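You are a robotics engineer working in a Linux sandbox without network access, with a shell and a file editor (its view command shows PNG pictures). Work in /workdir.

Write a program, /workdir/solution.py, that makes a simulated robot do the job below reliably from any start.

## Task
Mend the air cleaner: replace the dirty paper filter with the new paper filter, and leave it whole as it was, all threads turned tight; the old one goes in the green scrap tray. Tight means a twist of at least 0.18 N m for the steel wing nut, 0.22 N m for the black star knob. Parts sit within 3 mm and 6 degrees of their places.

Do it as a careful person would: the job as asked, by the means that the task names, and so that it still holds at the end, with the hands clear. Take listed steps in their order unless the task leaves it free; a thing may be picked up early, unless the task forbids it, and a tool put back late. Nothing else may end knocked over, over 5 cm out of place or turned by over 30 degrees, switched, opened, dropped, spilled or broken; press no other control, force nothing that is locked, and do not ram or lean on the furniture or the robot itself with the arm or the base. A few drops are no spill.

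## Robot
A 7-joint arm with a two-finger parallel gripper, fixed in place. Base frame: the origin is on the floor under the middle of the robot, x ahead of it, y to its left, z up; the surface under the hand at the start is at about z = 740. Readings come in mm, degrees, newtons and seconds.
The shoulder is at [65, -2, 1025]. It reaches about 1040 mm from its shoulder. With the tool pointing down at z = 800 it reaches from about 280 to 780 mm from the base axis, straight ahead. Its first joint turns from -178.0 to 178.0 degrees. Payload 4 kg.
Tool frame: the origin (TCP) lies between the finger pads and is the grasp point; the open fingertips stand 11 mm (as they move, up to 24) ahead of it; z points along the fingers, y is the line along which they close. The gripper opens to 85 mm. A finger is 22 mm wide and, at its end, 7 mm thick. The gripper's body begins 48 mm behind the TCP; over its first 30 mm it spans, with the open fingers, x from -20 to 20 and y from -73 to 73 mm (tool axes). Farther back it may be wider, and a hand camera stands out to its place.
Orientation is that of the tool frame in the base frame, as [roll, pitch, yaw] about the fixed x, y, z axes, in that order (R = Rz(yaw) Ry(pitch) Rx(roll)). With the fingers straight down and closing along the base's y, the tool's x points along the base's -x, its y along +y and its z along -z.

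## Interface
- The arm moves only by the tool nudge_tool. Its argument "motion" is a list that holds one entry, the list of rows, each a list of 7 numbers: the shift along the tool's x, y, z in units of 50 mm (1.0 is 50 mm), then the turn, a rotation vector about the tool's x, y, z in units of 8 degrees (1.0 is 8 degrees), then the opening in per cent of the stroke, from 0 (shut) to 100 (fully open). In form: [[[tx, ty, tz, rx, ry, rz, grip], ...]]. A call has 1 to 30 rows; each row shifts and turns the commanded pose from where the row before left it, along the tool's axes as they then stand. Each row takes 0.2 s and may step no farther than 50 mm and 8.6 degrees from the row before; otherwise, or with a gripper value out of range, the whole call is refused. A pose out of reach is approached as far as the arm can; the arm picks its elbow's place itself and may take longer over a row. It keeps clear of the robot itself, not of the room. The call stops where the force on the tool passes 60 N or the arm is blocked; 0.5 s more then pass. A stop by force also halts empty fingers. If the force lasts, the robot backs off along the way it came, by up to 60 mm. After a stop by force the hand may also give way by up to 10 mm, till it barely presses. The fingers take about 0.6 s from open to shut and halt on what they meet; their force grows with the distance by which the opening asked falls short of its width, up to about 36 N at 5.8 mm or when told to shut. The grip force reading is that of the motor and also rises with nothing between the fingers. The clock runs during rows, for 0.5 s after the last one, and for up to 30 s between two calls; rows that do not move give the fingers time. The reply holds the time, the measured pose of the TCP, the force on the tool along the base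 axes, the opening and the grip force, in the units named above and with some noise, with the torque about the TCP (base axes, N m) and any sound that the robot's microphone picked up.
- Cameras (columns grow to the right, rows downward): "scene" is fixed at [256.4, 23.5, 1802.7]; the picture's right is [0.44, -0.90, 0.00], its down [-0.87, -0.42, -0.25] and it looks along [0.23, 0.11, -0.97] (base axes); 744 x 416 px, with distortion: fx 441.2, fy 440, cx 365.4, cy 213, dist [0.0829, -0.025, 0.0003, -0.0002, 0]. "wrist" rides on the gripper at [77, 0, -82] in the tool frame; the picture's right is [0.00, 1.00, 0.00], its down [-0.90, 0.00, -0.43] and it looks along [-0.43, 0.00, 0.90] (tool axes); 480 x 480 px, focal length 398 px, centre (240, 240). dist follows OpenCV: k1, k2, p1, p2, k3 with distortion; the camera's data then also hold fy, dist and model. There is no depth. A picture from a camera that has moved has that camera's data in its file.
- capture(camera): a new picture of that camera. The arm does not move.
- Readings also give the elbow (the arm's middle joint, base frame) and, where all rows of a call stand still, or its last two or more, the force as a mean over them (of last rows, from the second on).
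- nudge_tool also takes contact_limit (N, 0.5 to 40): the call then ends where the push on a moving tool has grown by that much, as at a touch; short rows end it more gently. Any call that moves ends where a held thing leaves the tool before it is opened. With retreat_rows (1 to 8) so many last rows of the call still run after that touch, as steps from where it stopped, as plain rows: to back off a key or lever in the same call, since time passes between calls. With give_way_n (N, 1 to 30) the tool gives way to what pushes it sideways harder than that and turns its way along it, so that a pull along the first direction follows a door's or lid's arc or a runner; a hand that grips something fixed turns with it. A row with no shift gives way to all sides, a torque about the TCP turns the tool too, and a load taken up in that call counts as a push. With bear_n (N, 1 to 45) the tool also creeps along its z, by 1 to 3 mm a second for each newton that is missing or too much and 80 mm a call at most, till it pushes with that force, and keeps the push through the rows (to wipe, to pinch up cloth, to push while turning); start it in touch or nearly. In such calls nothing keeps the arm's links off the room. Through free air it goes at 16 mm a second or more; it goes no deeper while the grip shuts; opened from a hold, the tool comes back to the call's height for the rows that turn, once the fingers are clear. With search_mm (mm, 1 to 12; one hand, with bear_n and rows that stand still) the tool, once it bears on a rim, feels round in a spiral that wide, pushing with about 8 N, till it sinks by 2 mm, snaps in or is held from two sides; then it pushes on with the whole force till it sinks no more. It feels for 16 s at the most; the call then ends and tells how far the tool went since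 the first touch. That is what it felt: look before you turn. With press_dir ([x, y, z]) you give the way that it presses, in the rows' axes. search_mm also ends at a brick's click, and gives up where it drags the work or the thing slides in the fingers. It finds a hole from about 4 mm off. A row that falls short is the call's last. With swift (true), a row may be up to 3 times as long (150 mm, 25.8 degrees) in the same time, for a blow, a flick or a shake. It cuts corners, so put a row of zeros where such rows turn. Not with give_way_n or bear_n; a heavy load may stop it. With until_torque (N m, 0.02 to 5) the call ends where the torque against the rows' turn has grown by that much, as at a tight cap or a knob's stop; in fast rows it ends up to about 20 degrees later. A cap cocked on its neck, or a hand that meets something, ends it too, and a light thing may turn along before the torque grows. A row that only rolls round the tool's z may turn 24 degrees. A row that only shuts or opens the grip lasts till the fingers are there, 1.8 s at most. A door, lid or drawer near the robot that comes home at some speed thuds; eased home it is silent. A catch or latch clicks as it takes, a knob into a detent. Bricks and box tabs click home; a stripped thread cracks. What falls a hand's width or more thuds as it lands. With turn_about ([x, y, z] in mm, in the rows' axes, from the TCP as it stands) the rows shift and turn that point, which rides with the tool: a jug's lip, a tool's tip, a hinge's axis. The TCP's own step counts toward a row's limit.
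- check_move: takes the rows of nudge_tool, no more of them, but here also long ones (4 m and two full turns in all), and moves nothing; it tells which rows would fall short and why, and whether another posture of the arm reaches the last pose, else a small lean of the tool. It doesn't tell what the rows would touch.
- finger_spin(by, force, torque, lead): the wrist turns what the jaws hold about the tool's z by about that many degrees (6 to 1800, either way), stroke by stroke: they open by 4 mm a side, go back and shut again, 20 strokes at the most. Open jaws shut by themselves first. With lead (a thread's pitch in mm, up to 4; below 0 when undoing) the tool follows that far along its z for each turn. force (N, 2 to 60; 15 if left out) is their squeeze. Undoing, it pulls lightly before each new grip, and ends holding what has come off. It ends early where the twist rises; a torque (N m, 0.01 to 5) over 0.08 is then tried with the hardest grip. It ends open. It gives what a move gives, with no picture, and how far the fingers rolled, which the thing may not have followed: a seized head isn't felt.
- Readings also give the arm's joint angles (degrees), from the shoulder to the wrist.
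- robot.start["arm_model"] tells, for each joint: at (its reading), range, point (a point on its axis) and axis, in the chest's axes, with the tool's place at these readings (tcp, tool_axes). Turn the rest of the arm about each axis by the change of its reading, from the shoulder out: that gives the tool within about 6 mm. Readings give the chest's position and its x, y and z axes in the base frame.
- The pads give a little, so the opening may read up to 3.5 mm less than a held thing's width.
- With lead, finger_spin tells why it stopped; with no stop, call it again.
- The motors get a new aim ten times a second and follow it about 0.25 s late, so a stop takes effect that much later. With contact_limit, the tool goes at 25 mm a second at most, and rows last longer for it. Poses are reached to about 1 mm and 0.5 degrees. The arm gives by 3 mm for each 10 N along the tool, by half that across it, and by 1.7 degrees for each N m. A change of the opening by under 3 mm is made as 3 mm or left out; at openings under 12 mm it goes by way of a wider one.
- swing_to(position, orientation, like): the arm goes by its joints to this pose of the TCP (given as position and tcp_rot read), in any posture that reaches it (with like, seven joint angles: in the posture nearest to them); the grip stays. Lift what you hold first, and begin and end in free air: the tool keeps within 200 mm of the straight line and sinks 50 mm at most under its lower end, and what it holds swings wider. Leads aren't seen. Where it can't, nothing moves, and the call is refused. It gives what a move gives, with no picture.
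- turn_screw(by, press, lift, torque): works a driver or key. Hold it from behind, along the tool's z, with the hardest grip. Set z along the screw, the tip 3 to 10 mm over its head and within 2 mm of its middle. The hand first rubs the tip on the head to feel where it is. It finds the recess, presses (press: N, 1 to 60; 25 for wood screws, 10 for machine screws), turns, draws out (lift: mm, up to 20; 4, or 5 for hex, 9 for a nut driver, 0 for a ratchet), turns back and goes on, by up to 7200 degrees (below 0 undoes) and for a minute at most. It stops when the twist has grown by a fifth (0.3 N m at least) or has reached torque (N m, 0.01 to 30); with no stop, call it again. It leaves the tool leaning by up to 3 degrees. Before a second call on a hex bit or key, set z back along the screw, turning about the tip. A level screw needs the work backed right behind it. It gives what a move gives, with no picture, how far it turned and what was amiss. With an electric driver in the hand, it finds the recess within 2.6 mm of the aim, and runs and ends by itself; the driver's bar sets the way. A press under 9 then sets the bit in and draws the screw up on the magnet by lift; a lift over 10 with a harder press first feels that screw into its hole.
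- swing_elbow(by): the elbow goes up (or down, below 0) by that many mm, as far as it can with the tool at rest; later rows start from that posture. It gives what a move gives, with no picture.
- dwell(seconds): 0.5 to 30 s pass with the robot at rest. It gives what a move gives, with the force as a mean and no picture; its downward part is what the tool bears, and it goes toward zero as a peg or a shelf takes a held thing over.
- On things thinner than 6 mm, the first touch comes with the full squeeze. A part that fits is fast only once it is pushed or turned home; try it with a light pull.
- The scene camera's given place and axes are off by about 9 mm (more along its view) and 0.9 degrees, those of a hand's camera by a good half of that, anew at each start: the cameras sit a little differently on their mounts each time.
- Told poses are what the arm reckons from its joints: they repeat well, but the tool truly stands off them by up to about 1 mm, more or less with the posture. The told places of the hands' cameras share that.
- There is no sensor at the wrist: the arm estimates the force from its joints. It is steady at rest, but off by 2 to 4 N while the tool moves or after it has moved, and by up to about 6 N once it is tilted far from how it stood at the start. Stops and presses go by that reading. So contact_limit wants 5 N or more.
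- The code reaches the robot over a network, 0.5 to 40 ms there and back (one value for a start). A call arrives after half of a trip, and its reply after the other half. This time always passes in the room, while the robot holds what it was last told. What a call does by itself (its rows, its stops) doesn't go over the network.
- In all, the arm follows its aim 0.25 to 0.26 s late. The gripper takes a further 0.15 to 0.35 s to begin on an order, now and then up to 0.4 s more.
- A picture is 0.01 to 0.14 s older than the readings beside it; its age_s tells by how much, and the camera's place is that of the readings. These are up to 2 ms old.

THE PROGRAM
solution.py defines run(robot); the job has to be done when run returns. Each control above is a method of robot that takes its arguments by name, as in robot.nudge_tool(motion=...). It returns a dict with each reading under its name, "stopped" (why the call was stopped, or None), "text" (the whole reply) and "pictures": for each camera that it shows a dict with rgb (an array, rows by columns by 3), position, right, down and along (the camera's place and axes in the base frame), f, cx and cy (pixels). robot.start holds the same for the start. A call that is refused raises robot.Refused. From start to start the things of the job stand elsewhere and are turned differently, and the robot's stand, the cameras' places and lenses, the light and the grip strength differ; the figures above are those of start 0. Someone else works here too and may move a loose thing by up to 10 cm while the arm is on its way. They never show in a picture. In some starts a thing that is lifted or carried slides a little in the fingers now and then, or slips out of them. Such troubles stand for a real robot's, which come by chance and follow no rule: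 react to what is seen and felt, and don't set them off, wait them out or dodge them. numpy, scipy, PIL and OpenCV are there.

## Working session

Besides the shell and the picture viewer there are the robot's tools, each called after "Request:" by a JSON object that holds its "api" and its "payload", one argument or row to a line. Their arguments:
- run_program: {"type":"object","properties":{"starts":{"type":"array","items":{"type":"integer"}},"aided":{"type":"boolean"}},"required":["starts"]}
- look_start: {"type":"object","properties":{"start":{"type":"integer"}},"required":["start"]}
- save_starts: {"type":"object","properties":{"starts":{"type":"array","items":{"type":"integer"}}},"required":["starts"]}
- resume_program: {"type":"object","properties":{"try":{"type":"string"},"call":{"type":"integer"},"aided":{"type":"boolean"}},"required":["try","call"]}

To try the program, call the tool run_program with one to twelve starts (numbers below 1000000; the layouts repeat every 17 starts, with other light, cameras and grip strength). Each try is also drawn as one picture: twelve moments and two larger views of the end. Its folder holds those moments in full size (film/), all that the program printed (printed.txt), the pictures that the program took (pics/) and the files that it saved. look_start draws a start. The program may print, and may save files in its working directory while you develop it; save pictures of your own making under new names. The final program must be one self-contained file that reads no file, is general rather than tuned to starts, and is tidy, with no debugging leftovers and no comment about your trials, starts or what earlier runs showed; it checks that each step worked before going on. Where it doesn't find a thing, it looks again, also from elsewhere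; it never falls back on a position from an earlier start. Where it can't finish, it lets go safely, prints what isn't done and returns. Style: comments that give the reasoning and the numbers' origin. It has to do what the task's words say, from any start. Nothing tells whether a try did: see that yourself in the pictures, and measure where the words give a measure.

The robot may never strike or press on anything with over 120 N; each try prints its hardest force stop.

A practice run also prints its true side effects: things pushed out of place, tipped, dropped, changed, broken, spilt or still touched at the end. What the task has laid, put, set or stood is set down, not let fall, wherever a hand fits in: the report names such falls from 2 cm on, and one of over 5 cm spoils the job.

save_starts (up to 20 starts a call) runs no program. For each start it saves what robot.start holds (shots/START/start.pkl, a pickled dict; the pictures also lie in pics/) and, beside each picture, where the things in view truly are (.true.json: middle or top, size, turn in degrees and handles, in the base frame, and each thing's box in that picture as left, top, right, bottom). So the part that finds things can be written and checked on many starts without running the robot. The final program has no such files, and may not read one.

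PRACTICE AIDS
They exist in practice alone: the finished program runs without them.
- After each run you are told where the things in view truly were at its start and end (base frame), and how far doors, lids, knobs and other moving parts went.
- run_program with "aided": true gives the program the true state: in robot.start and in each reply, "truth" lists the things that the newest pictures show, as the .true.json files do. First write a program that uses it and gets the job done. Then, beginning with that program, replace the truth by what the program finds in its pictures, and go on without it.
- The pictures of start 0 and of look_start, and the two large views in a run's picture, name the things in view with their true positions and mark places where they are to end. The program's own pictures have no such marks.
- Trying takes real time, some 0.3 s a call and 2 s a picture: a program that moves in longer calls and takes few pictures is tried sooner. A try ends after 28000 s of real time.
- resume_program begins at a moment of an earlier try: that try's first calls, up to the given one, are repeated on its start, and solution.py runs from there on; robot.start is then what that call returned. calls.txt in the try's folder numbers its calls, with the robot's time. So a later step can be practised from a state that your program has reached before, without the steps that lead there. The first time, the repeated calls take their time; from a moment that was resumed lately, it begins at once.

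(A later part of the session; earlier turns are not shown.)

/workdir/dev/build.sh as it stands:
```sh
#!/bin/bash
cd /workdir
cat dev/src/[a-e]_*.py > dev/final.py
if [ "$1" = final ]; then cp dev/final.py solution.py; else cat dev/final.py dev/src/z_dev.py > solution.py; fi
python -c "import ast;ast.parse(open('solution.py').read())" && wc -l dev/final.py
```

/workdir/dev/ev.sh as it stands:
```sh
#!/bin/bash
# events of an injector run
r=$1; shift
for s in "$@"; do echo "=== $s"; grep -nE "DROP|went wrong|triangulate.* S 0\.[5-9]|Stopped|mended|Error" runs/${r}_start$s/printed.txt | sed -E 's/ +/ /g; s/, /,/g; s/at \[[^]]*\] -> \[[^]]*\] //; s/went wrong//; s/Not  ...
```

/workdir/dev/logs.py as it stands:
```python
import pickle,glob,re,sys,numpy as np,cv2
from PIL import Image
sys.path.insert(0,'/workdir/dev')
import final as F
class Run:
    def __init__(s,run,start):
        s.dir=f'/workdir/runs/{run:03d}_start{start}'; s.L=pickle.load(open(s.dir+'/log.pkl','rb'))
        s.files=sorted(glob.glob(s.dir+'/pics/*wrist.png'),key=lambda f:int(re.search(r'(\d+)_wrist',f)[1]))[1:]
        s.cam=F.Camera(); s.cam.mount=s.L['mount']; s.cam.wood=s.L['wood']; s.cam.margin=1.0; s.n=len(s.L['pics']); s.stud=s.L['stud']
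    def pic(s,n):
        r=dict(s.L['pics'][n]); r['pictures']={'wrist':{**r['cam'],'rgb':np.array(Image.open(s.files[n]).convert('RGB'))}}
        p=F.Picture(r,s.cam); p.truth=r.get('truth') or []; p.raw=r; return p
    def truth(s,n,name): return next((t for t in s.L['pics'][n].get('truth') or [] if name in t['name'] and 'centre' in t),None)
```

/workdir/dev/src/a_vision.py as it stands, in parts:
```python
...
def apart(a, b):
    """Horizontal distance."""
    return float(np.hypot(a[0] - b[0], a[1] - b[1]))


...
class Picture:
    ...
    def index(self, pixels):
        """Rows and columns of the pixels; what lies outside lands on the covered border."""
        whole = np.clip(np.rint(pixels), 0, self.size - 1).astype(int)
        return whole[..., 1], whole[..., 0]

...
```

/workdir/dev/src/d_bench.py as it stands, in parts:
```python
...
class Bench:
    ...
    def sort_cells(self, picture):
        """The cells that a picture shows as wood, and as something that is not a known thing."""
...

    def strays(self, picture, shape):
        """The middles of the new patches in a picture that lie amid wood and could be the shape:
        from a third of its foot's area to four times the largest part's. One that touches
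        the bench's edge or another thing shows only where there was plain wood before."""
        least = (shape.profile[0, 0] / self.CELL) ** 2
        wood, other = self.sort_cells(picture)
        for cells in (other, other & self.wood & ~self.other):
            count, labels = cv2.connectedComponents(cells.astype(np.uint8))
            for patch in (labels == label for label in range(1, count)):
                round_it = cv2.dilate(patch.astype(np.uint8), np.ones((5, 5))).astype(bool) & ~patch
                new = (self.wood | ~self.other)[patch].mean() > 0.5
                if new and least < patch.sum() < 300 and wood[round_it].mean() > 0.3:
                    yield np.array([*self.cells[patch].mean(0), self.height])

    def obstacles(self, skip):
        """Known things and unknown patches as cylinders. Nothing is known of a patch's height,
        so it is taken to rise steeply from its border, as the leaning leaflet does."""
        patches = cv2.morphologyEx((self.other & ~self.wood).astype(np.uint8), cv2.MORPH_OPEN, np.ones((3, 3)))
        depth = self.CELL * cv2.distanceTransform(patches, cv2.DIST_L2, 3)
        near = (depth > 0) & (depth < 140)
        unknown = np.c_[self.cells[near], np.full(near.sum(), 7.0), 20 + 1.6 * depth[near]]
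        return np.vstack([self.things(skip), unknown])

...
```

```bash
cd /workdir; python - <<'E'
import re
p='dev/src/d_bench.py'; s=open(p).read()
old=s[s.index("    def strays"):s.index("    def obstacles")]
new='''    def strays(self, picture, shape):
        """The middles of the new patches in a picture that lie amid wood and could be the shape:
        from a third of its foot's area to four times the largest part's. One that touches
        the bench's edge or another thing shows only where there was plain wood before."""
        least, places = (shape.profile[0, 0] / self.CELL) ** 2, []
        wood, other = self.sort_cells(picture)
        plain = cv2.erode((self.wood & ~self.other).astype(np.uint8), np.ones((3, 3))) > 0
        for cells in (other, other & plain):
            count, labels = cv2.connectedComponents(cells.astype(np.uint8))
            for patch in (labels == label for label in range(1, count)):
                round_it = cv2.dilate(patch.astype(np.uint8), np.ones((5, 5))).astype(bool) & ~patch
                middle = np.array([*self.cells[patch].mean(0), self.height])
                new = (self.wood | ~self.other)[patch].mean() > 0.5 and all(apart(middle, p) > 20 for p in places)
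                if new and least < patch.sum() < 300 and wood[round_it].mean() > 0.3:
                    places.append(middle)
        return places

'''
open(p,'w').write(s.replace(old,new))
E
cd dev; python t_stray.py > /tmp/a.txt; cd ..; dev/build.sh; cd dev; python t_stray.py > /tmp/b.txt; tail -1 /tmp/a.txt; cut -c1-150 /tmp/b.txt | tail -50; grep -E "old (999|[3-9][0-9]|[0-9]{3}) . new ([0-9]|[12][0-9]) " /tmp/a.txt | cut -c1-120
```

```text
1659 dev/final.py
128 87
26 4 93 RETAINER [955.0, 18.0, 746.0] old 999 0 new 999 []
26 4 94 RETAINER [955.0, 18.0, 746.0] old 999 0 new 999 []
26 10 23 KNOB [-929.0, 816.0, 10.0] old 999 2 new 999 []
26 10 32 KNOB [-929.0, 816.0, 10.0] old 999 0 new 999 []
26 10 33 KNOB [-929.0, 816.0, 10.0] old 999 5 new 999 []
26 10 46 KNOB [-929.0, 816.0, 10.0] old 999 0 new 999 []
26 10 47 KNOB [-929.0, 816.0, 10.0] old 999 0 new 999 []
26 10 48 KNOB [-929.0, 816.0, 10.0] old 999 2 new 999 [[670.0, -290.0]]
26 10 101 KNOB [-929.0, 816.0, 10.0] old 999 0 new 999 []
26 10 102 KNOB [-929.0, 816.0, 10.0] old 999 7 new 999 []
26 10 111 KNOB [-929.0, 816.0, 10.0] old 999 0 new 999 []
26 11 93 NEW [583.0, -274.0, 765.0] old 21 3 new 21 [[665.0, -358.0]]
26 11 153 COVER [344.0, 484.0, 776.0] old 999 0 new 999 []
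26 11 154 COVER [344.0, 484.0, 776.0] old 999 0 new 999 []
26 11 155 COVER [344.0, 484.0, 776.0] old 999 0 new 999 []
26 11 156 COVER [344.0, 484.0, 776.0] old 999 0 new 3 [[341.0, 483.0]]
26 14 74 DIRTY [655.0, 119.0, 765.0] old 426 1 new 19 [[673.0, 124.0]]
26 14 114 NEW [580.0, -116.0, 772.0] old 619 1 new 619 []
26 14 119 NEW [580.0, -116.0, 772.0] old 620 1 new 620 []
26 15 31 KNOB [716.0, 38.0, 755.0] old 5 1 new 5 [[871.0, -158.0]]
26 15 65 NUT [603.0, -60.0, 746.0] old 999 0 new 999 []
26 15 66 NUT [603.0, -60.0, 746.0] old 999 0 new 999 []
26 0 75 FOAM [544.0, 203.0, 861.0] old 999 0 new 999 []
26 0 76 FOAM [544.0, 203.0, 861.0] old 999 0 new 999 []
26 0 78 FOAM [544.0, 203.0, 861.0] old 999 0 new 999 []
26 0 79 FOAM [544.0, 203.0, 861.0] old 999 0 new 999 []
25 2 23 KNOB [559.0, 171.0, 750.0] old 3 1 new 3 [[330.0, 70.0]]
25 2 138 KNOB [975.0, 478.0, 755.0] old 999 0 new 999 []
25 2 139 KNOB [975.0, 478.0, 755.0] old 999 0 new 999 []
25 2 140 KNOB [975.0, 478.0, 755.0] old 999 0 new 999 []
25 2 141 KNOB [975.0, 478.0, 755.0] old 999 0 new 999 []
25 2 142 KNOB [975.0, 478.0, 755.0] old 999 0 new 763 [[330.0, 70.0]]
25 2 143 KNOB [975.0, 478.0, 755.0] old 859 2 new 832 [[655.0, -290.0]]
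25 3 61 DIRTY None old None 3 new None [[560.0, -340.0]]
25 3 66 DIRTY [616.0, -9.0, 768.0] old 10 2 new 10 [[565.0, -340.0]]
25 3 144 COVER [184.0, -15.0, 775.0] old 195 1 new 195 []
25 3 149 COVER [184.0, -14.0, 775.0] old 999 0 new 999 []
25 12 22 KNOB [143.0, 329.0, 10.0] old 999 0 new 999 []
25 12 23 KNOB [143.0, 329.0, 10.0] old 999 0 new 999 []
25 12 24 KNOB [143.0, 329.0, 10.0] old 739 5 new 739 []
25 12 37 KNOB [143.0, 329.0, 10.0] old 999 0 new 999 []
25 12 38 KNOB [143.0, 329.0, 10.0] old 999 0 new 999 []
25 12 39 KNOB [143.0, 329.0, 10.0] old 137 10 new 137 [[602.0, -415.0]]
25 12 48 KNOB [143.0, 329.0, 10.0] old 999 0 new 999 []
25 12 49 KNOB [143.0, 329.0, 10.0] old 999 0 new 999 []
25 12 50 KNOB [143.0, 329.0, 10.0] old 739 7 new 739 []
128 11
26 11 156 COVER [344.0, 484.0, 776.0] old 999 0 new 7 [[337.0, 485.0]]
26 14 74 DIRTY [655.0, 119.0, 765.0] old 426 1 new 25 [[678.0, 129.0]]
```

Request:
{"api": "run_program", "payload": {
  "starts": [45,46,47,48,49,50,51,52,53,54,55,56]
}}

```text
start 45: the program ran to its end; ended at 1227 s after 682 calls; force stops 0; side effects: none; picture: runs/027_start45/film.png
truly, at the start (base frame, mm): new paper filter middle [490.0, 168.0, 768.0], turned -141.0 degrees; red filter cover middle [650.0, 160.0, 842.0], turned -90.0 degrees; black star knob middle [650.0, 160.0, 904.0], turned -90.0 degrees; scrap top [565.0, -101.0, 744.0], turned -57.0 degrees
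truly, at the end (base frame, mm): red filter cover middle [651.0, 161.0, 842.0], turned -88.0 degrees; black star knob middle [650.0, 160.0, 904.0], turned 38.0 degrees; dirty paper filter middle [565.0, -98.0, 772.0], turned -116.0 degrees; scrap top [565.0, -101.0, 744.0], turned -57.0 degrees; green scrap tray middle [565.0, -101.0, 757.0], turned -57.0 degrees
.1, -99.2, 959.5] y-191.2 p0 e [0.0, 0.4, -0.0] 0.2 F [1.2, 0.7, 1.2] Tz 0.06 w 45.6 0.0 j7 0  n7 
  > locate scrap tray t=1223
    #121 find TRAY [563.9, -99.7, 738.9] yaw 122.3 dtool [-0.11, 0.12, -0.0] dyaw -0.0 S 1.00 
  > locate dirty filter t=1223
    #122 find DIRTY [563.5, -98.0, 742.9] yaw 333.8 dtool [-0.13, 0.07, -0.0] dyaw -0.0 S 0.81 
. [572.6, 120.9, 1139.2] y-166.7 p-25 e [0.4, -0.7, 0.3] -0.1 F [0.4, -0.3, 0.4] Tz 0.11 w 45.6 0.2 j7 -2  n8 
The air cleaner is mended.
                                                                                                                                                                                                                                                                                                                                                                                                                                                                                                                                                                                                                                                                                                                                                                                                                                                                                                                                                                                                                                                                                                                                                                                                                                                                                                                                                                                                                                                                                                                                                                                                       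                                                                                                                                                                                                                                                                                                                                                                                                                                                                         
END 1226.5

start 46: the program ran to its end; ended at 1285 s after 709 calls; force stops 0; side effects: none; picture: runs/027_start46/film.png
truly, at the start (base frame, mm): new paper filter middle [516.0, 384.0, 768.0], turned -41.0 degrees; red filter cover middle [550.0, 210.0, 842.0], turned -90.0 degrees; black star knob middle [550.0, 210.0, 904.0], turned -90.0 degrees; scrap top [482.0, -91.0, 744.0], turned -115.0 degrees
truly, at the end (base frame, mm): red filter cover middle [550.0, 210.0, 842.0], turned -90.0 degrees; black star knob middle [550.0, 210.0, 904.0], turned 46.0 degrees; dirty paper filter middle [480.0, -90.0, 772.0], turned -125.0 degrees; air cleaner leaflet middle [807.0, 103.0, 873.0], turned -98.0 degrees
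1.7, -90.0, 960.6] y-192.0 p0 e [-0.6, -0.3, 0.2] -0.1 F [-0.3, 0.6, 0.6] Tz 0.08 w 45.5 0.1 j7 2  n8 
  > locate scrap tray t=1282
    #130 find TRAY [484.3, -90.3, 739.8] yaw 66.7 dtool [2.07, 0.14, -0.0] dyaw 0.1 S 1.00 
  > locate dirty filter t=1282
    #131 find DIRTY [480.8, -90.1, 743.8] yaw 324.8 dtool [-0.16, 0.2, -0.0] dyaw 0.0 S 0.90 
. [572.4, 121.4, 1140.1] y-166.6 p-25 e [0.2, -0.3, 0.3] 0.1 F [-1.0, -1.4, 3.3] Tz -0.06 w 45.5 0.2 j7 -1  n8 
The air cleaner is mended.
                                                                                                                                                                                                                                                                                                                                                                                                                                                                                                                                                                                                                                                                                                                                                                                                                                                                                                                                                                                                                                                                                                                                                                                                                                                                                                                                                                                                                                                                                                                                                                                                                                                                                                                                                                                                                                                                                                                                                                                        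                                                                                        
END 1285.3

start 47: the program ran to its end; ended at 1267 s after 713 calls; force stops 0; side effects: none; picture: runs/027_start47/film.png
truly, at the start (base frame, mm): new paper filter middle [475.0, 248.0, 768.0], turned 72.0 degrees; red filter cover middle [550.0, 110.0, 842.0], turned -90.0 degrees; black star knob middle [550.0, 110.0, 904.0], turned -90.0 degrees; scrap top [555.0, -81.0, 744.0], turned -80.0 degrees
truly, at the end (base frame, mm): red filter cover middle [551.0, 110.0, 842.0], turned -90.0 degrees; black star knob middle [550.0, 110.0, 904.0], turned 36.0 degrees; dirty paper filter middle [556.0, -80.0, 772.0], turned -112.0 degrees; scrap top [555.0, -81.0, 744.0], turned -80.0 degrees; green scrap tray middle [555.0, -81.0, 757.0], turned -80.0 degrees; air cleaner leaflet middle [883.0, 19.0, 873.0], turned -100.0 degrees
80.5, 960.3] y-189.2 p0 e [-0.3, -0.3, -0.4] 0.2 F [-0.2, 1.9, 2.1] Tz -0.02 w 45.6 0.0 j7 -0  n5 
  > locate scrap tray t=1264
    #131 find TRAY [554.8, -81.2, 740.1] yaw 99.9 dtool [-1.55, 1.26, -0.01] dyaw 0.0 S 0.79 
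  > locate dirty filter t=1264
    #132 find DIRTY [556.8, -79.7, 744.1] yaw 338.3 dtool [-0.27, 0.02, 0.0] dyaw -0.0 S 0.89 
. [572.7, 121.1, 1139.0] y-166.6 p-25 e [0.5, -0.6, -1.1] -0.2 F [-0.7, -0.6, 2.0] Tz 0.06 w 45.6 0.1 j7 -2  n7 
The air cleaner is mended.
                                                                                                                                                                                                                                                                                                                                                                                                                                                                                                                                                                                                                                                                                                                                                                                                                                                                                                                                                                                                                                                                                                                                                                                                                                                                                                                                                                                                                                                                                                                                                                                                                                                                                                                                                                                                                                                                                                                                                                                                                                                                                
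END 1267.1

start 48: the program ran to its end; ended at 1276 s after 740 calls; force stops 0; side effects: none; picture: runs/027_start48/film.png
truly, at the start (base frame, mm): new paper filter middle [521.0, 342.0, 768.0], turned -122.0 degrees; red filter cover middle [550.0, 210.0, 842.0], turned -90.0 degrees; black star knob middle [550.0, 210.0, 904.0], turned -90.0 degrees; scrap top [578.0, -118.0, 744.0], turned -80.0 degrees; yellow fuse middle [519.0, -307.0, 762.0], turned -90.0 degrees; green scrap tray middle [578.0, -118.0, 757.0], turned -80.0 degrees; yellow fuse middle [519.0, -349.0, 762.0], turned -90.0 degrees; blue fuse middle [581.0, -307.0, 762.0], turned -90.0 degrees; green fuse middle [581.0, -349.0, 762.0], turned -90.0 degrees; blue fuse middle [519.0, -391.0, 762.0], turned -90.0 degrees; brown relay middle [647.0, -310.0, 765.0], turned -90.0 degrees; orange fuse middle [581.0, -391.0, 762.0], turned -90.0 degrees; wooden fuse holder middle [585.0, -370.0, 749.0], turned -90.0 degrees; grey relay middle [647.0, -370.0, 765.0], turned -90.0 degrees
truly, at the end (base frame, mm): red filter cover middle [551.0, 210.0, 842.0], turned -90.0 degrees; black star knob middle [550.0, 210.0, 904.0], turned 47.0 degrees; dirty paper filter middle [579.0, -118.0, 772.0], turned -125.0 degrees; scrap top [578.0, -118.0, 744.0], turned -80.0 degrees; air cleaner leaflet middle [776.0, 254.0, 873.0], turned -74.0 degrees
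 w 45.7 0.1 j7 19  n23 
  > locate scrap tray t=1269
    #125 find TRAY [579.1, -117.0, 739.4] yaw 101.1 dtool [0.05, 0.28, -0.0] dyaw -0.0 S 1.00 
  > locate dirty filter t=1269
    #126 find DIRTY [579.3, -117.5, 743.4] yaw 324.1 dtool [-0.0, -0.05, 0.0] dyaw -0.0 S 0.96 
swung [-12.6, 34.1, 0.3, 75.2, -0.2, 70.9, 0.4] 1272.7 [-0.4, 0.2, 0.1] None
. [572.8, 120.1, 1139.8] y-166.7 p-25 e [0.6, -1.5, 0.4] 0.1 F [-0.4, 0.4, 0.5] Tz 0.3 w 45.7 0.1 j7 -2  n8 
The air cleaner is mended.
                                                                                                                                                                                                                                                                                                                                                                                                                                                                                                                                                                                                                                                                                                                                                                                                                                                                                                                                                                                                                                                                                                                                                                                                                                                                                                                                                                                                                                                                                                                                                                                                                                                                                                                                                                                                                                                                                                                                                                                        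                                                                                        
END 1275.5

start 49: the program ran to its end; ended at 1257 s after 703 calls; force stops 0; side effects: none; picture: runs/027_start49/film.png
truly, at the start (base frame, mm): new paper filter middle [448.0, 150.0, 768.0], turned 39.0 degrees; red filter cover middle [600.0, 110.0, 842.0], turned -90.0 degrees; black star knob middle [600.0, 110.0, 904.0], turned -90.0 degrees; scrap top [567.0, -201.0, 744.0], turned -100.0 degrees
truly, at the end (base frame, mm): red filter cover middle [600.0, 110.0, 842.0], turned -88.0 degrees; black star knob middle [600.0, 110.0, 904.0], turned 37.0 degrees; dirty paper filter middle [567.0, -201.0, 772.0], turned -124.0 degrees; air cleaner leaflet middle [872.0, 85.0, 873.0], turned -107.0 degrees
.5, -198.4, 959.9] y-201.3 p0 e [-0.1, 0.1, -0.3] 0.0 F [0.4, 0.9, 1.5] Tz 0.11 w 45.4 0.0 j7 1  n8 
  > locate scrap tray t=1255
    #130 find TRAY [568.5, -197.8, 739.6] yaw 81.7 dtool [0.56, -0.98, 0.0] dyaw 0.1 S 1.00 
  > locate dirty filter t=1255
    #131 find DIRTY [566.3, -200.7, 743.6] yaw 326.9 dtool [0.36, 1.61, -0.01] dyaw 0.0 S 0.93 
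. [572.4, 121.7, 1139.0] y-166.6 p-25 e [0.2, 0.0, -0.6] 0.0 F [0.7, 0.2, -1.2] Tz 0.05 w 45.4 0.0 j7 -3  n10 
The air cleaner is mended.
                                                                                                                                                                                                                                                                                                                                                                                                                                                                                                                                                                                                                                                                                                                                                                                                                                                                                                                                                                                                                                                                                                                                                                                                                                                                                                                                                                                                                                                                                                                                                                                                                                                                                                                                                                                                                                                                                                                                                                                                                                                                                
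END 1257.4

start 50: the program ran to its end; ended at 1257 s after 682 calls; force stops 0; side effects: none; picture: runs/027_start50/film.png
truly, at the start (base frame, mm): new paper filter middle [535.0, 309.0, 768.0], turned 57.0 degrees; red filter cover middle [650.0, 110.0, 842.0], turned -90.0 degrees; black star knob middle [650.0, 110.0, 904.0], turned -90.0 degrees; scrap top [687.0, -207.0, 744.0], turned -110.0 degrees
truly, at the end (base frame, mm): red filter cover middle [651.0, 110.0, 842.0], turned -90.0 degrees; black star knob middle [650.0, 110.0, 904.0], turned 37.0 degrees; dirty paper filter middle [689.0, -206.0, 772.0], turned -119.0 degrees
 958.8] y-198.2 p0 e [-0.3, -0.5, -0.7] -0.1 F [-1.2, 2.3, -1.4] Tz -0.02 w 45.7 0.1 j7 0  n8 
  > locate scrap tray t=1254
    #123 find TRAY [687.5, -208.9, 738.9] yaw 249.4 dtool [-0.02, 1.91, -0.01] dyaw -0.0 S 1.00 
  > locate dirty filter t=1254
    #124 find DIRTY [688.5, -206.4, 742.9] yaw 331.3 dtool [-0.03, 0.02, 0.0] dyaw 0.0 S 0.93 
. [572.0, 121.8, 1139.0] y-166.6 p-25 e [-0.2, 0.1, 0.1] -0.1 F [-1.1, 3.3, -1.9] Tz -0.19 w 45.7 0.1 j7 -2  n10 
The air cleaner is mended.
                                                                                                                                                                                                                                                                                                                                                                                                                                                                                                                                                                                                                                                                                                                                                                                                                                                                                                                                                                                                                                                                                                                                                                                                                                                                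                                                                                                                                                                                                                                                                                                                                                                                                                                                                                                                                                                                                                                                                                                                                                                                                                
END 1256.5

start 51: the program ran to its end; ended at 1196 s after 672 calls; force stops 0; side effects: none; picture: runs/027_start51/film.png
truly, at the start (base frame, mm): new paper filter middle [392.0, 158.0, 768.0], turned 170.0 degrees; red filter cover middle [550.0, 210.0, 842.0], turned -90.0 degrees; black star knob middle [550.0, 210.0, 904.0], turned -90.0 degrees; scrap top [435.0, -13.0, 744.0], turned -80.0 degrees
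truly, at the end (base frame, mm): red filter cover middle [550.0, 210.0, 842.0], turned -90.0 degrees; black star knob middle [550.0, 210.0, 904.0], turned 39.0 degrees; dirty paper filter middle [434.0, -12.0, 772.0], turned -115.0 degrees; air cleaner leaflet middle [857.0, 192.0, 873.0], turned -89.0 degrees; green scrap tray middle [435.0, -13.0, 757.0], turned -80.0 degrees
.1, 959.5] y-181.8 p0 e [0.2, -0.2, -0.8] -0.3 F [-0.2, -1.1, -1.2] Tz -0.01 w 45.6 0.1 j7 -0  n7 
  > locate scrap tray t=1193
    #121 find TRAY [434.8, -11.9, 739.7] yaw 100.3 dtool [-0.14, -0.05, -0.0] dyaw 0.0 S 1.00 
  > locate dirty filter t=1193
    #122 find DIRTY [433.8, -12.5, 743.7] yaw 335.0 dtool [-0.14, -0.06, 0.0] dyaw 0.0 S 0.98 
. [572.3, 121.9, 1139.4] y-166.7 p-25 e [0.1, 0.3, -0.3] -0.1 F [-0.3, -0.9, 0.2] Tz 0.01 w 45.6 0.0 j7 -2  n7 
The air cleaner is mended.
                                                                                                                                                                                                                                                                                                                                                                                                                                                                                                                                                                                                                                                                                                                                                                                                                                                                                                                                                                                                                                                                                                                                                                                                                                                                                                                                                                                                                                                                                                                                                                                        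                                                                                                                                                                                                                                                                                                                                                                                                                                                                                        
END 1195.5

start 52: the program ran to its end; ended at 1246 s after 712 calls; force stops 0; side effects: none; picture: runs/027_start52/film.png
truly, at the start (base frame, mm): new paper filter middle [771.0, 94.0, 768.0], turned -157.0 degrees; red filter cover middle [650.0, 110.0, 842.0], turned -90.0 degrees; black star knob middle [650.0, 110.0, 904.0], turned -90.0 degrees; scrap top [606.0, -51.0, 744.0], turned -91.0 degrees
truly, at the end (base frame, mm): red filter cover middle [650.0, 110.0, 842.0], turned -90.0 degrees; black star knob middle [650.0, 110.0, 904.0], turned -86.0 degrees; dirty paper filter middle [608.0, -48.0, 772.0], turned -106.0 degrees; green scrap tray middle [606.0, -51.0, 757.0], turned -91.0 degrees
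, -50.3, 960.7] y-185.2 p0 e [-0.9, -0.6, 0.3] -0.0 F [0.4, 0.9, -1.7] Tz 0.07 w 45.6 0.1 j7 -2  n5 
  > locate scrap tray t=1244
    #131 find TRAY [607.0, -49.8, 739.8] yaw 89.2 dtool [0.05, 0.17, -0.0] dyaw -0.0 S 1.00 
  > locate dirty filter t=1244
    #132 find DIRTY [607.4, -47.5, 743.8] yaw 344.4 dtool [0.14, -0.13, -0.0] dyaw -0.0 S 0.87 
. [571.8, 122.1, 1140.0] y-166.7 p-25 e [-0.5, 0.5, 0.2] -0.1 F [1.6, -1.5, -2.2] Tz 0.2 w 45.6 0.1 j7 -3  n7 
The air cleaner is mended.
                                                                                                                                                                                                                                                                                                                                                                                                                                                                                                                                                                                                                                                                                                                                                                                                                                                                                                                                                                                                                                                                                                                                                                                                                                                                                                                                                                                                                                                                                                                                                                                                                                                                                                                                                                                                                                                                                                                                                                                        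                                                                                        
END 1245.7

start 53: the program ran to its end; ended at 1286 s after 723 calls; force stops 0; side effects: none; picture: runs/027_start53/film.png
truly, at the start (base frame, mm): new paper filter middle [624.0, 307.0, 768.0], turned -17.0 degrees; red filter cover middle [700.0, 210.0, 842.0], turned -90.0 degrees; black star knob middle [700.0, 210.0, 904.0], turned -90.0 degrees; scrap top [686.0, -22.0, 744.0], turned -101.0 degrees
truly, at the end (base frame, mm): red filter cover middle [701.0, 210.0, 842.0], turned -90.0 degrees; black star knob middle [700.0, 210.0, 904.0], turned 44.0 degrees; dirty paper filter middle [687.0, -20.0, 772.0], turned -109.0 degrees; green scrap tray middle [687.0, -22.0, 757.0], turned -101.0 degrees
-19.7, 961.3] y-181.9 p0 e [-0.2, 0.9, 0.9] -0.0 F [-1.4, -0.6, 0.4] Tz -0.05 w 45.6 0.1 j7 -1  n6 
  > locate scrap tray t=1284
    #130 find TRAY [687.0, -20.3, 739.8] yaw 78.6 dtool [2.48, -0.38, 0.01] dyaw 0.0 S 1.00 
  > locate dirty filter t=1284
    #131 find DIRTY [686.5, -21.9, 743.8] yaw 340.0 dtool [0.15, 2.13, -0.01] dyaw 0.0 S 0.90 
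. [572.0, 121.9, 1140.2] y-166.6 p-25 e [-0.2, 0.2, 0.4] -0.2 F [-1.2, -1.5, 0.5] Tz -0.04 w 45.6 0.0 j7 -2  n7 
The air cleaner is mended.
                                                                                                                                                                                                                                                                                                                                                                                                                                                                                                                                                                                                                                                                                                                                                                                                                                                                                                                                                                                                                                                                                                                                                                                                                                                                                                                                                                                                                                                                                                                                                                                                                                                                                                                                                                                                                                                                                                                                                                                                                                                                                
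END 1285.9

start 54: the program ran to its end; ended at 1524 s after 841 calls; force stops 0; side effects: none; picture: runs/027_start54/film.png
truly, at the start (base frame, mm): new paper filter middle [540.0, 297.0, 768.0], turned -77.0 degrees; red filter cover middle [550.0, 160.0, 842.0], turned -90.0 degrees; black star knob middle [550.0, 160.0, 904.0], turned -90.0 degrees; scrap top [521.0, -166.0, 744.0], turned -63.0 degrees; green scrap tray middle [521.0, -166.0, 757.0], turned -63.0 degrees; yellow fuse middle [519.0, -357.0, 762.0], turned -90.0 degrees; yellow fuse middle [519.0, -399.0, 762.0], turned -90.0 degrees; blue fuse middle [581.0, -357.0, 762.0], turned -90.0 degrees; blue fuse middle [519.0, -441.0, 762.0], turned -90.0 degrees; green fuse middle [581.0, -399.0, 762.0], turned -90.0 degrees
truly, at the end (base frame, mm): red filter cover middle [550.0, 160.0, 842.0], turned -90.0 degrees; black star knob middle [550.0, 160.0, 904.0], turned -79.0 degrees; dirty paper filter middle [522.0, -165.0, 772.0], turned -127.0 degrees; scrap top [521.0, -166.0, 744.0], turned -63.0 degrees; air cleaner leaflet middle [827.0, 129.0, 873.0], turned -74.0 degrees
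1, -164.6, 960.7] y-199.8 p0 e [0.6, 1.1, 0.3] -0.1 F [1.3, 0.2, -0.1] Tz -0.14 w 45.5 0.1 j7 2  n9 
  > locate scrap tray t=1521
    #174 find TRAY [521.4, -167.5, 739.8] yaw 116.3 dtool [1.49, 1.31, 0.01] dyaw -0.0 S 1.00 
  > locate dirty filter t=1521
    #175 find DIRTY [520.9, -165.8, 743.8] yaw 322.3 dtool [0.21, 0.1, 0.0] dyaw 0.0 S 0.94 
. [571.9, 120.7, 1139.0] y-166.6 p-25 e [-0.3, -0.9, -0.8] 0.1 F [0.4, 0.8, 0.8] Tz -0.03 w 45.5 0.0 j7 -1  n9 
The air cleaner is mended.
                                                                                                                                                                                                                                                                                                                                                                                                                                                                                                                                                                                                                                                                                                                                                                                                                                                                                                                                                                                                                                                                                                                                                                                                                                                                                                                                                                                                                                                                                                                                                                                                                                                                                                                                                                                                                                                                                                                                                                                        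                                                                                        
END 1523.8

start 55: the program ran to its end; ended at 1292 s after 704 calls; force stops 0; side effects: none; picture: runs/027_start55/film.png
truly, at the start (base frame, mm): new paper filter middle [603.0, 317.0, 768.0], turned -6.0 degrees; red filter cover middle [700.0, 160.0, 842.0], turned -90.0 degrees; black star knob middle [700.0, 160.0, 904.0], turned -90.0 degrees; scrap top [592.0, 6.0, 744.0], turned -116.0 degrees
truly, at the end (base frame, mm): red filter cover middle [700.0, 160.0, 842.0], turned -89.0 degrees; black star knob middle [700.0, 160.0, 904.0], turned 38.0 degrees; dirty paper filter middle [591.0, 8.0, 772.0], turned -104.0 degrees; scrap top [592.0, 6.0, 744.0], turned -116.0 degrees; green scrap tray middle [592.0, 6.0, 757.0], turned -116.0 degrees
.9, 7.0, 960.8] y-179.3 p0 e [-0.5, 0.6, 0.2] 0.2 F [0.2, 1.2, 1.5] Tz -0.08 w 45.6 0.0 j7 -2  n5 
  > locate scrap tray t=1289
    #130 find TRAY [591.1, 6.4, 740.0] yaw 64.9 dtool [-2.26, -0.11, -0.01] dyaw -0.1 S 0.94 
  > locate dirty filter t=1289
    #131 find DIRTY [590.5, 7.2, 744.0] yaw 346.8 dtool [-0.37, 0.73, -0.0] dyaw -0.0 S 0.86 
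. [572.9, 121.6, 1139.3] y-166.6 p-25 e [0.7, -0.0, -0.7] -0.3 F [-0.9, -0.8, 0.7] Tz -0.04 w 45.6 0.1 j7 -3  n6 
The air cleaner is mended.
                                                                                                                                                                                                                                                                                                                                                                                                                                                                                                                                                                                                                                                                                                                                                                                                                                                                                                                                                                                                                                                                                                                                                                                                                                                                                                                                                                                                                                                                                                                                                                                                                                                                                                                                                                                                                                                                                                                                                                                                                                                                                
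END 1291.6

start 56: the program ran to its end; ended at 1267 s after 723 calls; force stops 0; side effects: none; picture: runs/027_start56/film.png
truly, at the start (base frame, mm): new paper filter middle [660.0, 111.0, 768.0], turned -125.0 degrees; red filter cover middle [550.0, 60.0, 842.0], turned -90.0 degrees; black star knob middle [550.0, 60.0, 904.0], turned -90.0 degrees; scrap top [610.0, -195.0, 744.0], turned -97.0 degrees
truly, at the end (base frame, mm): red filter cover middle [551.0, 60.0, 842.0], turned -90.0 degrees; black star knob middle [550.0, 60.0, 904.0], turned 25.0 degrees; dirty paper filter middle [612.0, -194.0, 772.0], turned -117.0 degrees; air cleaner leaflet middle [885.0, 115.0, 873.0], turned -102.0 degrees
194.7, 960.4] y-199.5 p0 e [-0.1, -0.1, 0.0] 0.2 F [2.4, 0.1, 0.4] Tz -0.13 w 45.5 0.0 j7 1  n7 
  > locate scrap tray t=1264
    #130 find TRAY [609.4, -196.1, 739.8] yaw 85.4 dtool [-0.96, 1.91, -0.01] dyaw 1.8 S 0.77 
  > locate dirty filter t=1264
    #131 find DIRTY [611.1, -195.1, 743.8] yaw 333.7 dtool [0.2, 0.87, -0.0] dyaw -0.0 S 0.85 
. [572.0, 121.9, 1140.4] y-166.7 p-25 e [-0.2, 0.3, 0.6] -0.1 F [-0.5, -2.2, 0.0] Tz -0.18 w 45.5 0.0 j7 -3  n10 
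The air cleaner is mended.
                                                                                                                                                                                                                                                                                                                                                                                                                                                                                                                                                                                                                                                                                                                                                                                                                                                                                                                                                                                                                                                                                                                                                                                                                                                                                                                                                                                                                                                                                                                                                                                                                                                                                                                                                                                                                                                                                                                                                                                                                                                                                
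END 1266.7
```

```bash
cd /workdir; dev/ev.sh 027 45 46 47 48 49 50 51 52 53 54 55 56 | grep -v mended; cat dev/sum.py; ls runs/027_start54 runs/027_start54/film
```

```text
=== 45
=== 46
555:To fit the foam sleeve : it slipped from the fingers.
571: #73 triangulate FOAM mid [370.0,159.6,765.9] lean 0 way -45 S 0.74 5s 
=== 47
559:To fit the foam sleeve : it slipped from the fingers.
575: #74 triangulate FOAM mid [513.0,371.8,766.6] lean 0 way -140 S 0.82 4s 
=== 48
=== 49
557:To fit the foam sleeve : it slipped from the fingers.
573: #73 triangulate FOAM mid [400.5,250.9,765.7] lean 1 way -144 S 0.82 5s 
=== 50
=== 51
=== 52
570:To fit the foam sleeve : it slipped from the fingers.
586: #74 triangulate FOAM mid [438.9,-79.6,766.0] lean 1 way -45 S 0.75 4s 
=== 53
=== 54
532:To fit the new filter : it slipped from the fingers.
610: #106 triangulate NEW mid [521.9,255.9,764.9] lean 98 way 125 S 0.84 3s 
=== 55
554:To fit the foam sleeve : it slipped from the fingers.
570: #73 triangulate FOAM mid [618.9,-159.9,766.6] lean 0 way 30 S 0.70 4s 
=== 56
import sys,re,glob
run=int(sys.argv[1]); only=sys.argv[2:]
for d in sorted(glob.glob(f'/workdir/runs/{run:03d}_start*'),key=lambda d:int(d.split('start')[1])):
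    s=d.split('start')[1]
    if only and s not in only: continue
    L=open(d+'/printed.txt').read().split('\n'); out=[]; held=[]; lab=[]; tight=[]; seat=[]; slides=[]; low=[]; moved=[]; fmax=0
    for i,l in enumerate(L):
        t=l.strip()
        if 'went wrong' in l or l.startswith('DROP') or l.startswith('Stopped') or 'Error' in l: out.append(f'[{i+1}] '+t[:150])
        if 'still_free False' in l: out.append(f'[{i+1}] '+t)
        if 'triangulate' in l: out.append(f'[{i+1}] '+t[:190])
        if re.search('thud|crack|click|passed its limit',l): out.append(f'[{i+1}] '+t[-110:])
        m=re.search(r'held (\[.*?\])',t)
        if m: held.append(eval(m[1]))
        if t.startswith('label'): lab.append(t.split()[1])
        if t=='< tighten True':
            e=lambda x: float(re.search(r'\] (-?[\d.]+) F',x)[1]); tz=lambda x: re.search(r'Tz (\S+)',x)[1]
            tight.append('%s,%s/%.1f'%(tz(L[i-2]) if 'Tz' in L[i-2] else '',tz(L[i-1]),e(L[i-1])-e(L[i+1])))
        if t.startswith('< sight'): seat.append(t.split()[2])
        if t.startswith('> slide'):
            ind=len(l)-len(l.lstrip()); j=i+1; n=0
            while j<len(L) and len(L[j])-len(L[j].lstrip())>ind: n+='STOP' in L[j]; j+=1
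            slides.append(n)
        m=re.search(r'#(\d+) find (\w+) .* dtool (\[.*?\]) .* S ([\d.]+)',t)
        if m and int(m[1])>10:
            if float(m[4])<0.55: low.append(f'#{m[1]}{m[2]}:{m[4]}')
            elif max(map(abs,eval(m[3])))>8: moved.append(f'#{m[1]}{m[2]}:{[round(x) for x in eval(m[3])[:2]]}')
        m=re.search(r'F (\[.*?\])',t)
        if m: fmax=max(fmax,sum(x*x for x in eval(m[1]))**.5)
    sh=['%.1f/%.1f'%(b[0]-a[0],b[2]-a[2]) for a,b in zip(held[::2],held[1::2])]
    end=[l for l in L if l.startswith(('The air','END'))]
    print(f'== {s}: {" ".join(end)} label {",".join(lab)} tight {" ".join(tight)} Fmax {fmax:.0f} slides {"".join(str(min(n,9)) for n in slides)} held {" ".join(sh)}')
    print('   seats',' '.join(x[:5] for x in seat),'low',' '.join(low[:8]),'moved',' '.join(moved))
    for o in out[:int(__import__('os').environ.get('N',14))]: print('   ',o)
runs/027_start54:
calls.txt
film
film.png
log.pkl
pics
printed.txt
solution.py

runs/027_start54/film:
00_0s.png
01_61s.png
02_99s.png
03_160s.png
04_233s.png
05_359s.png
06_502s.png
07_736s.png
08_868s.png
09_1073s.png
10_1254s.png
11_1524s.png
```

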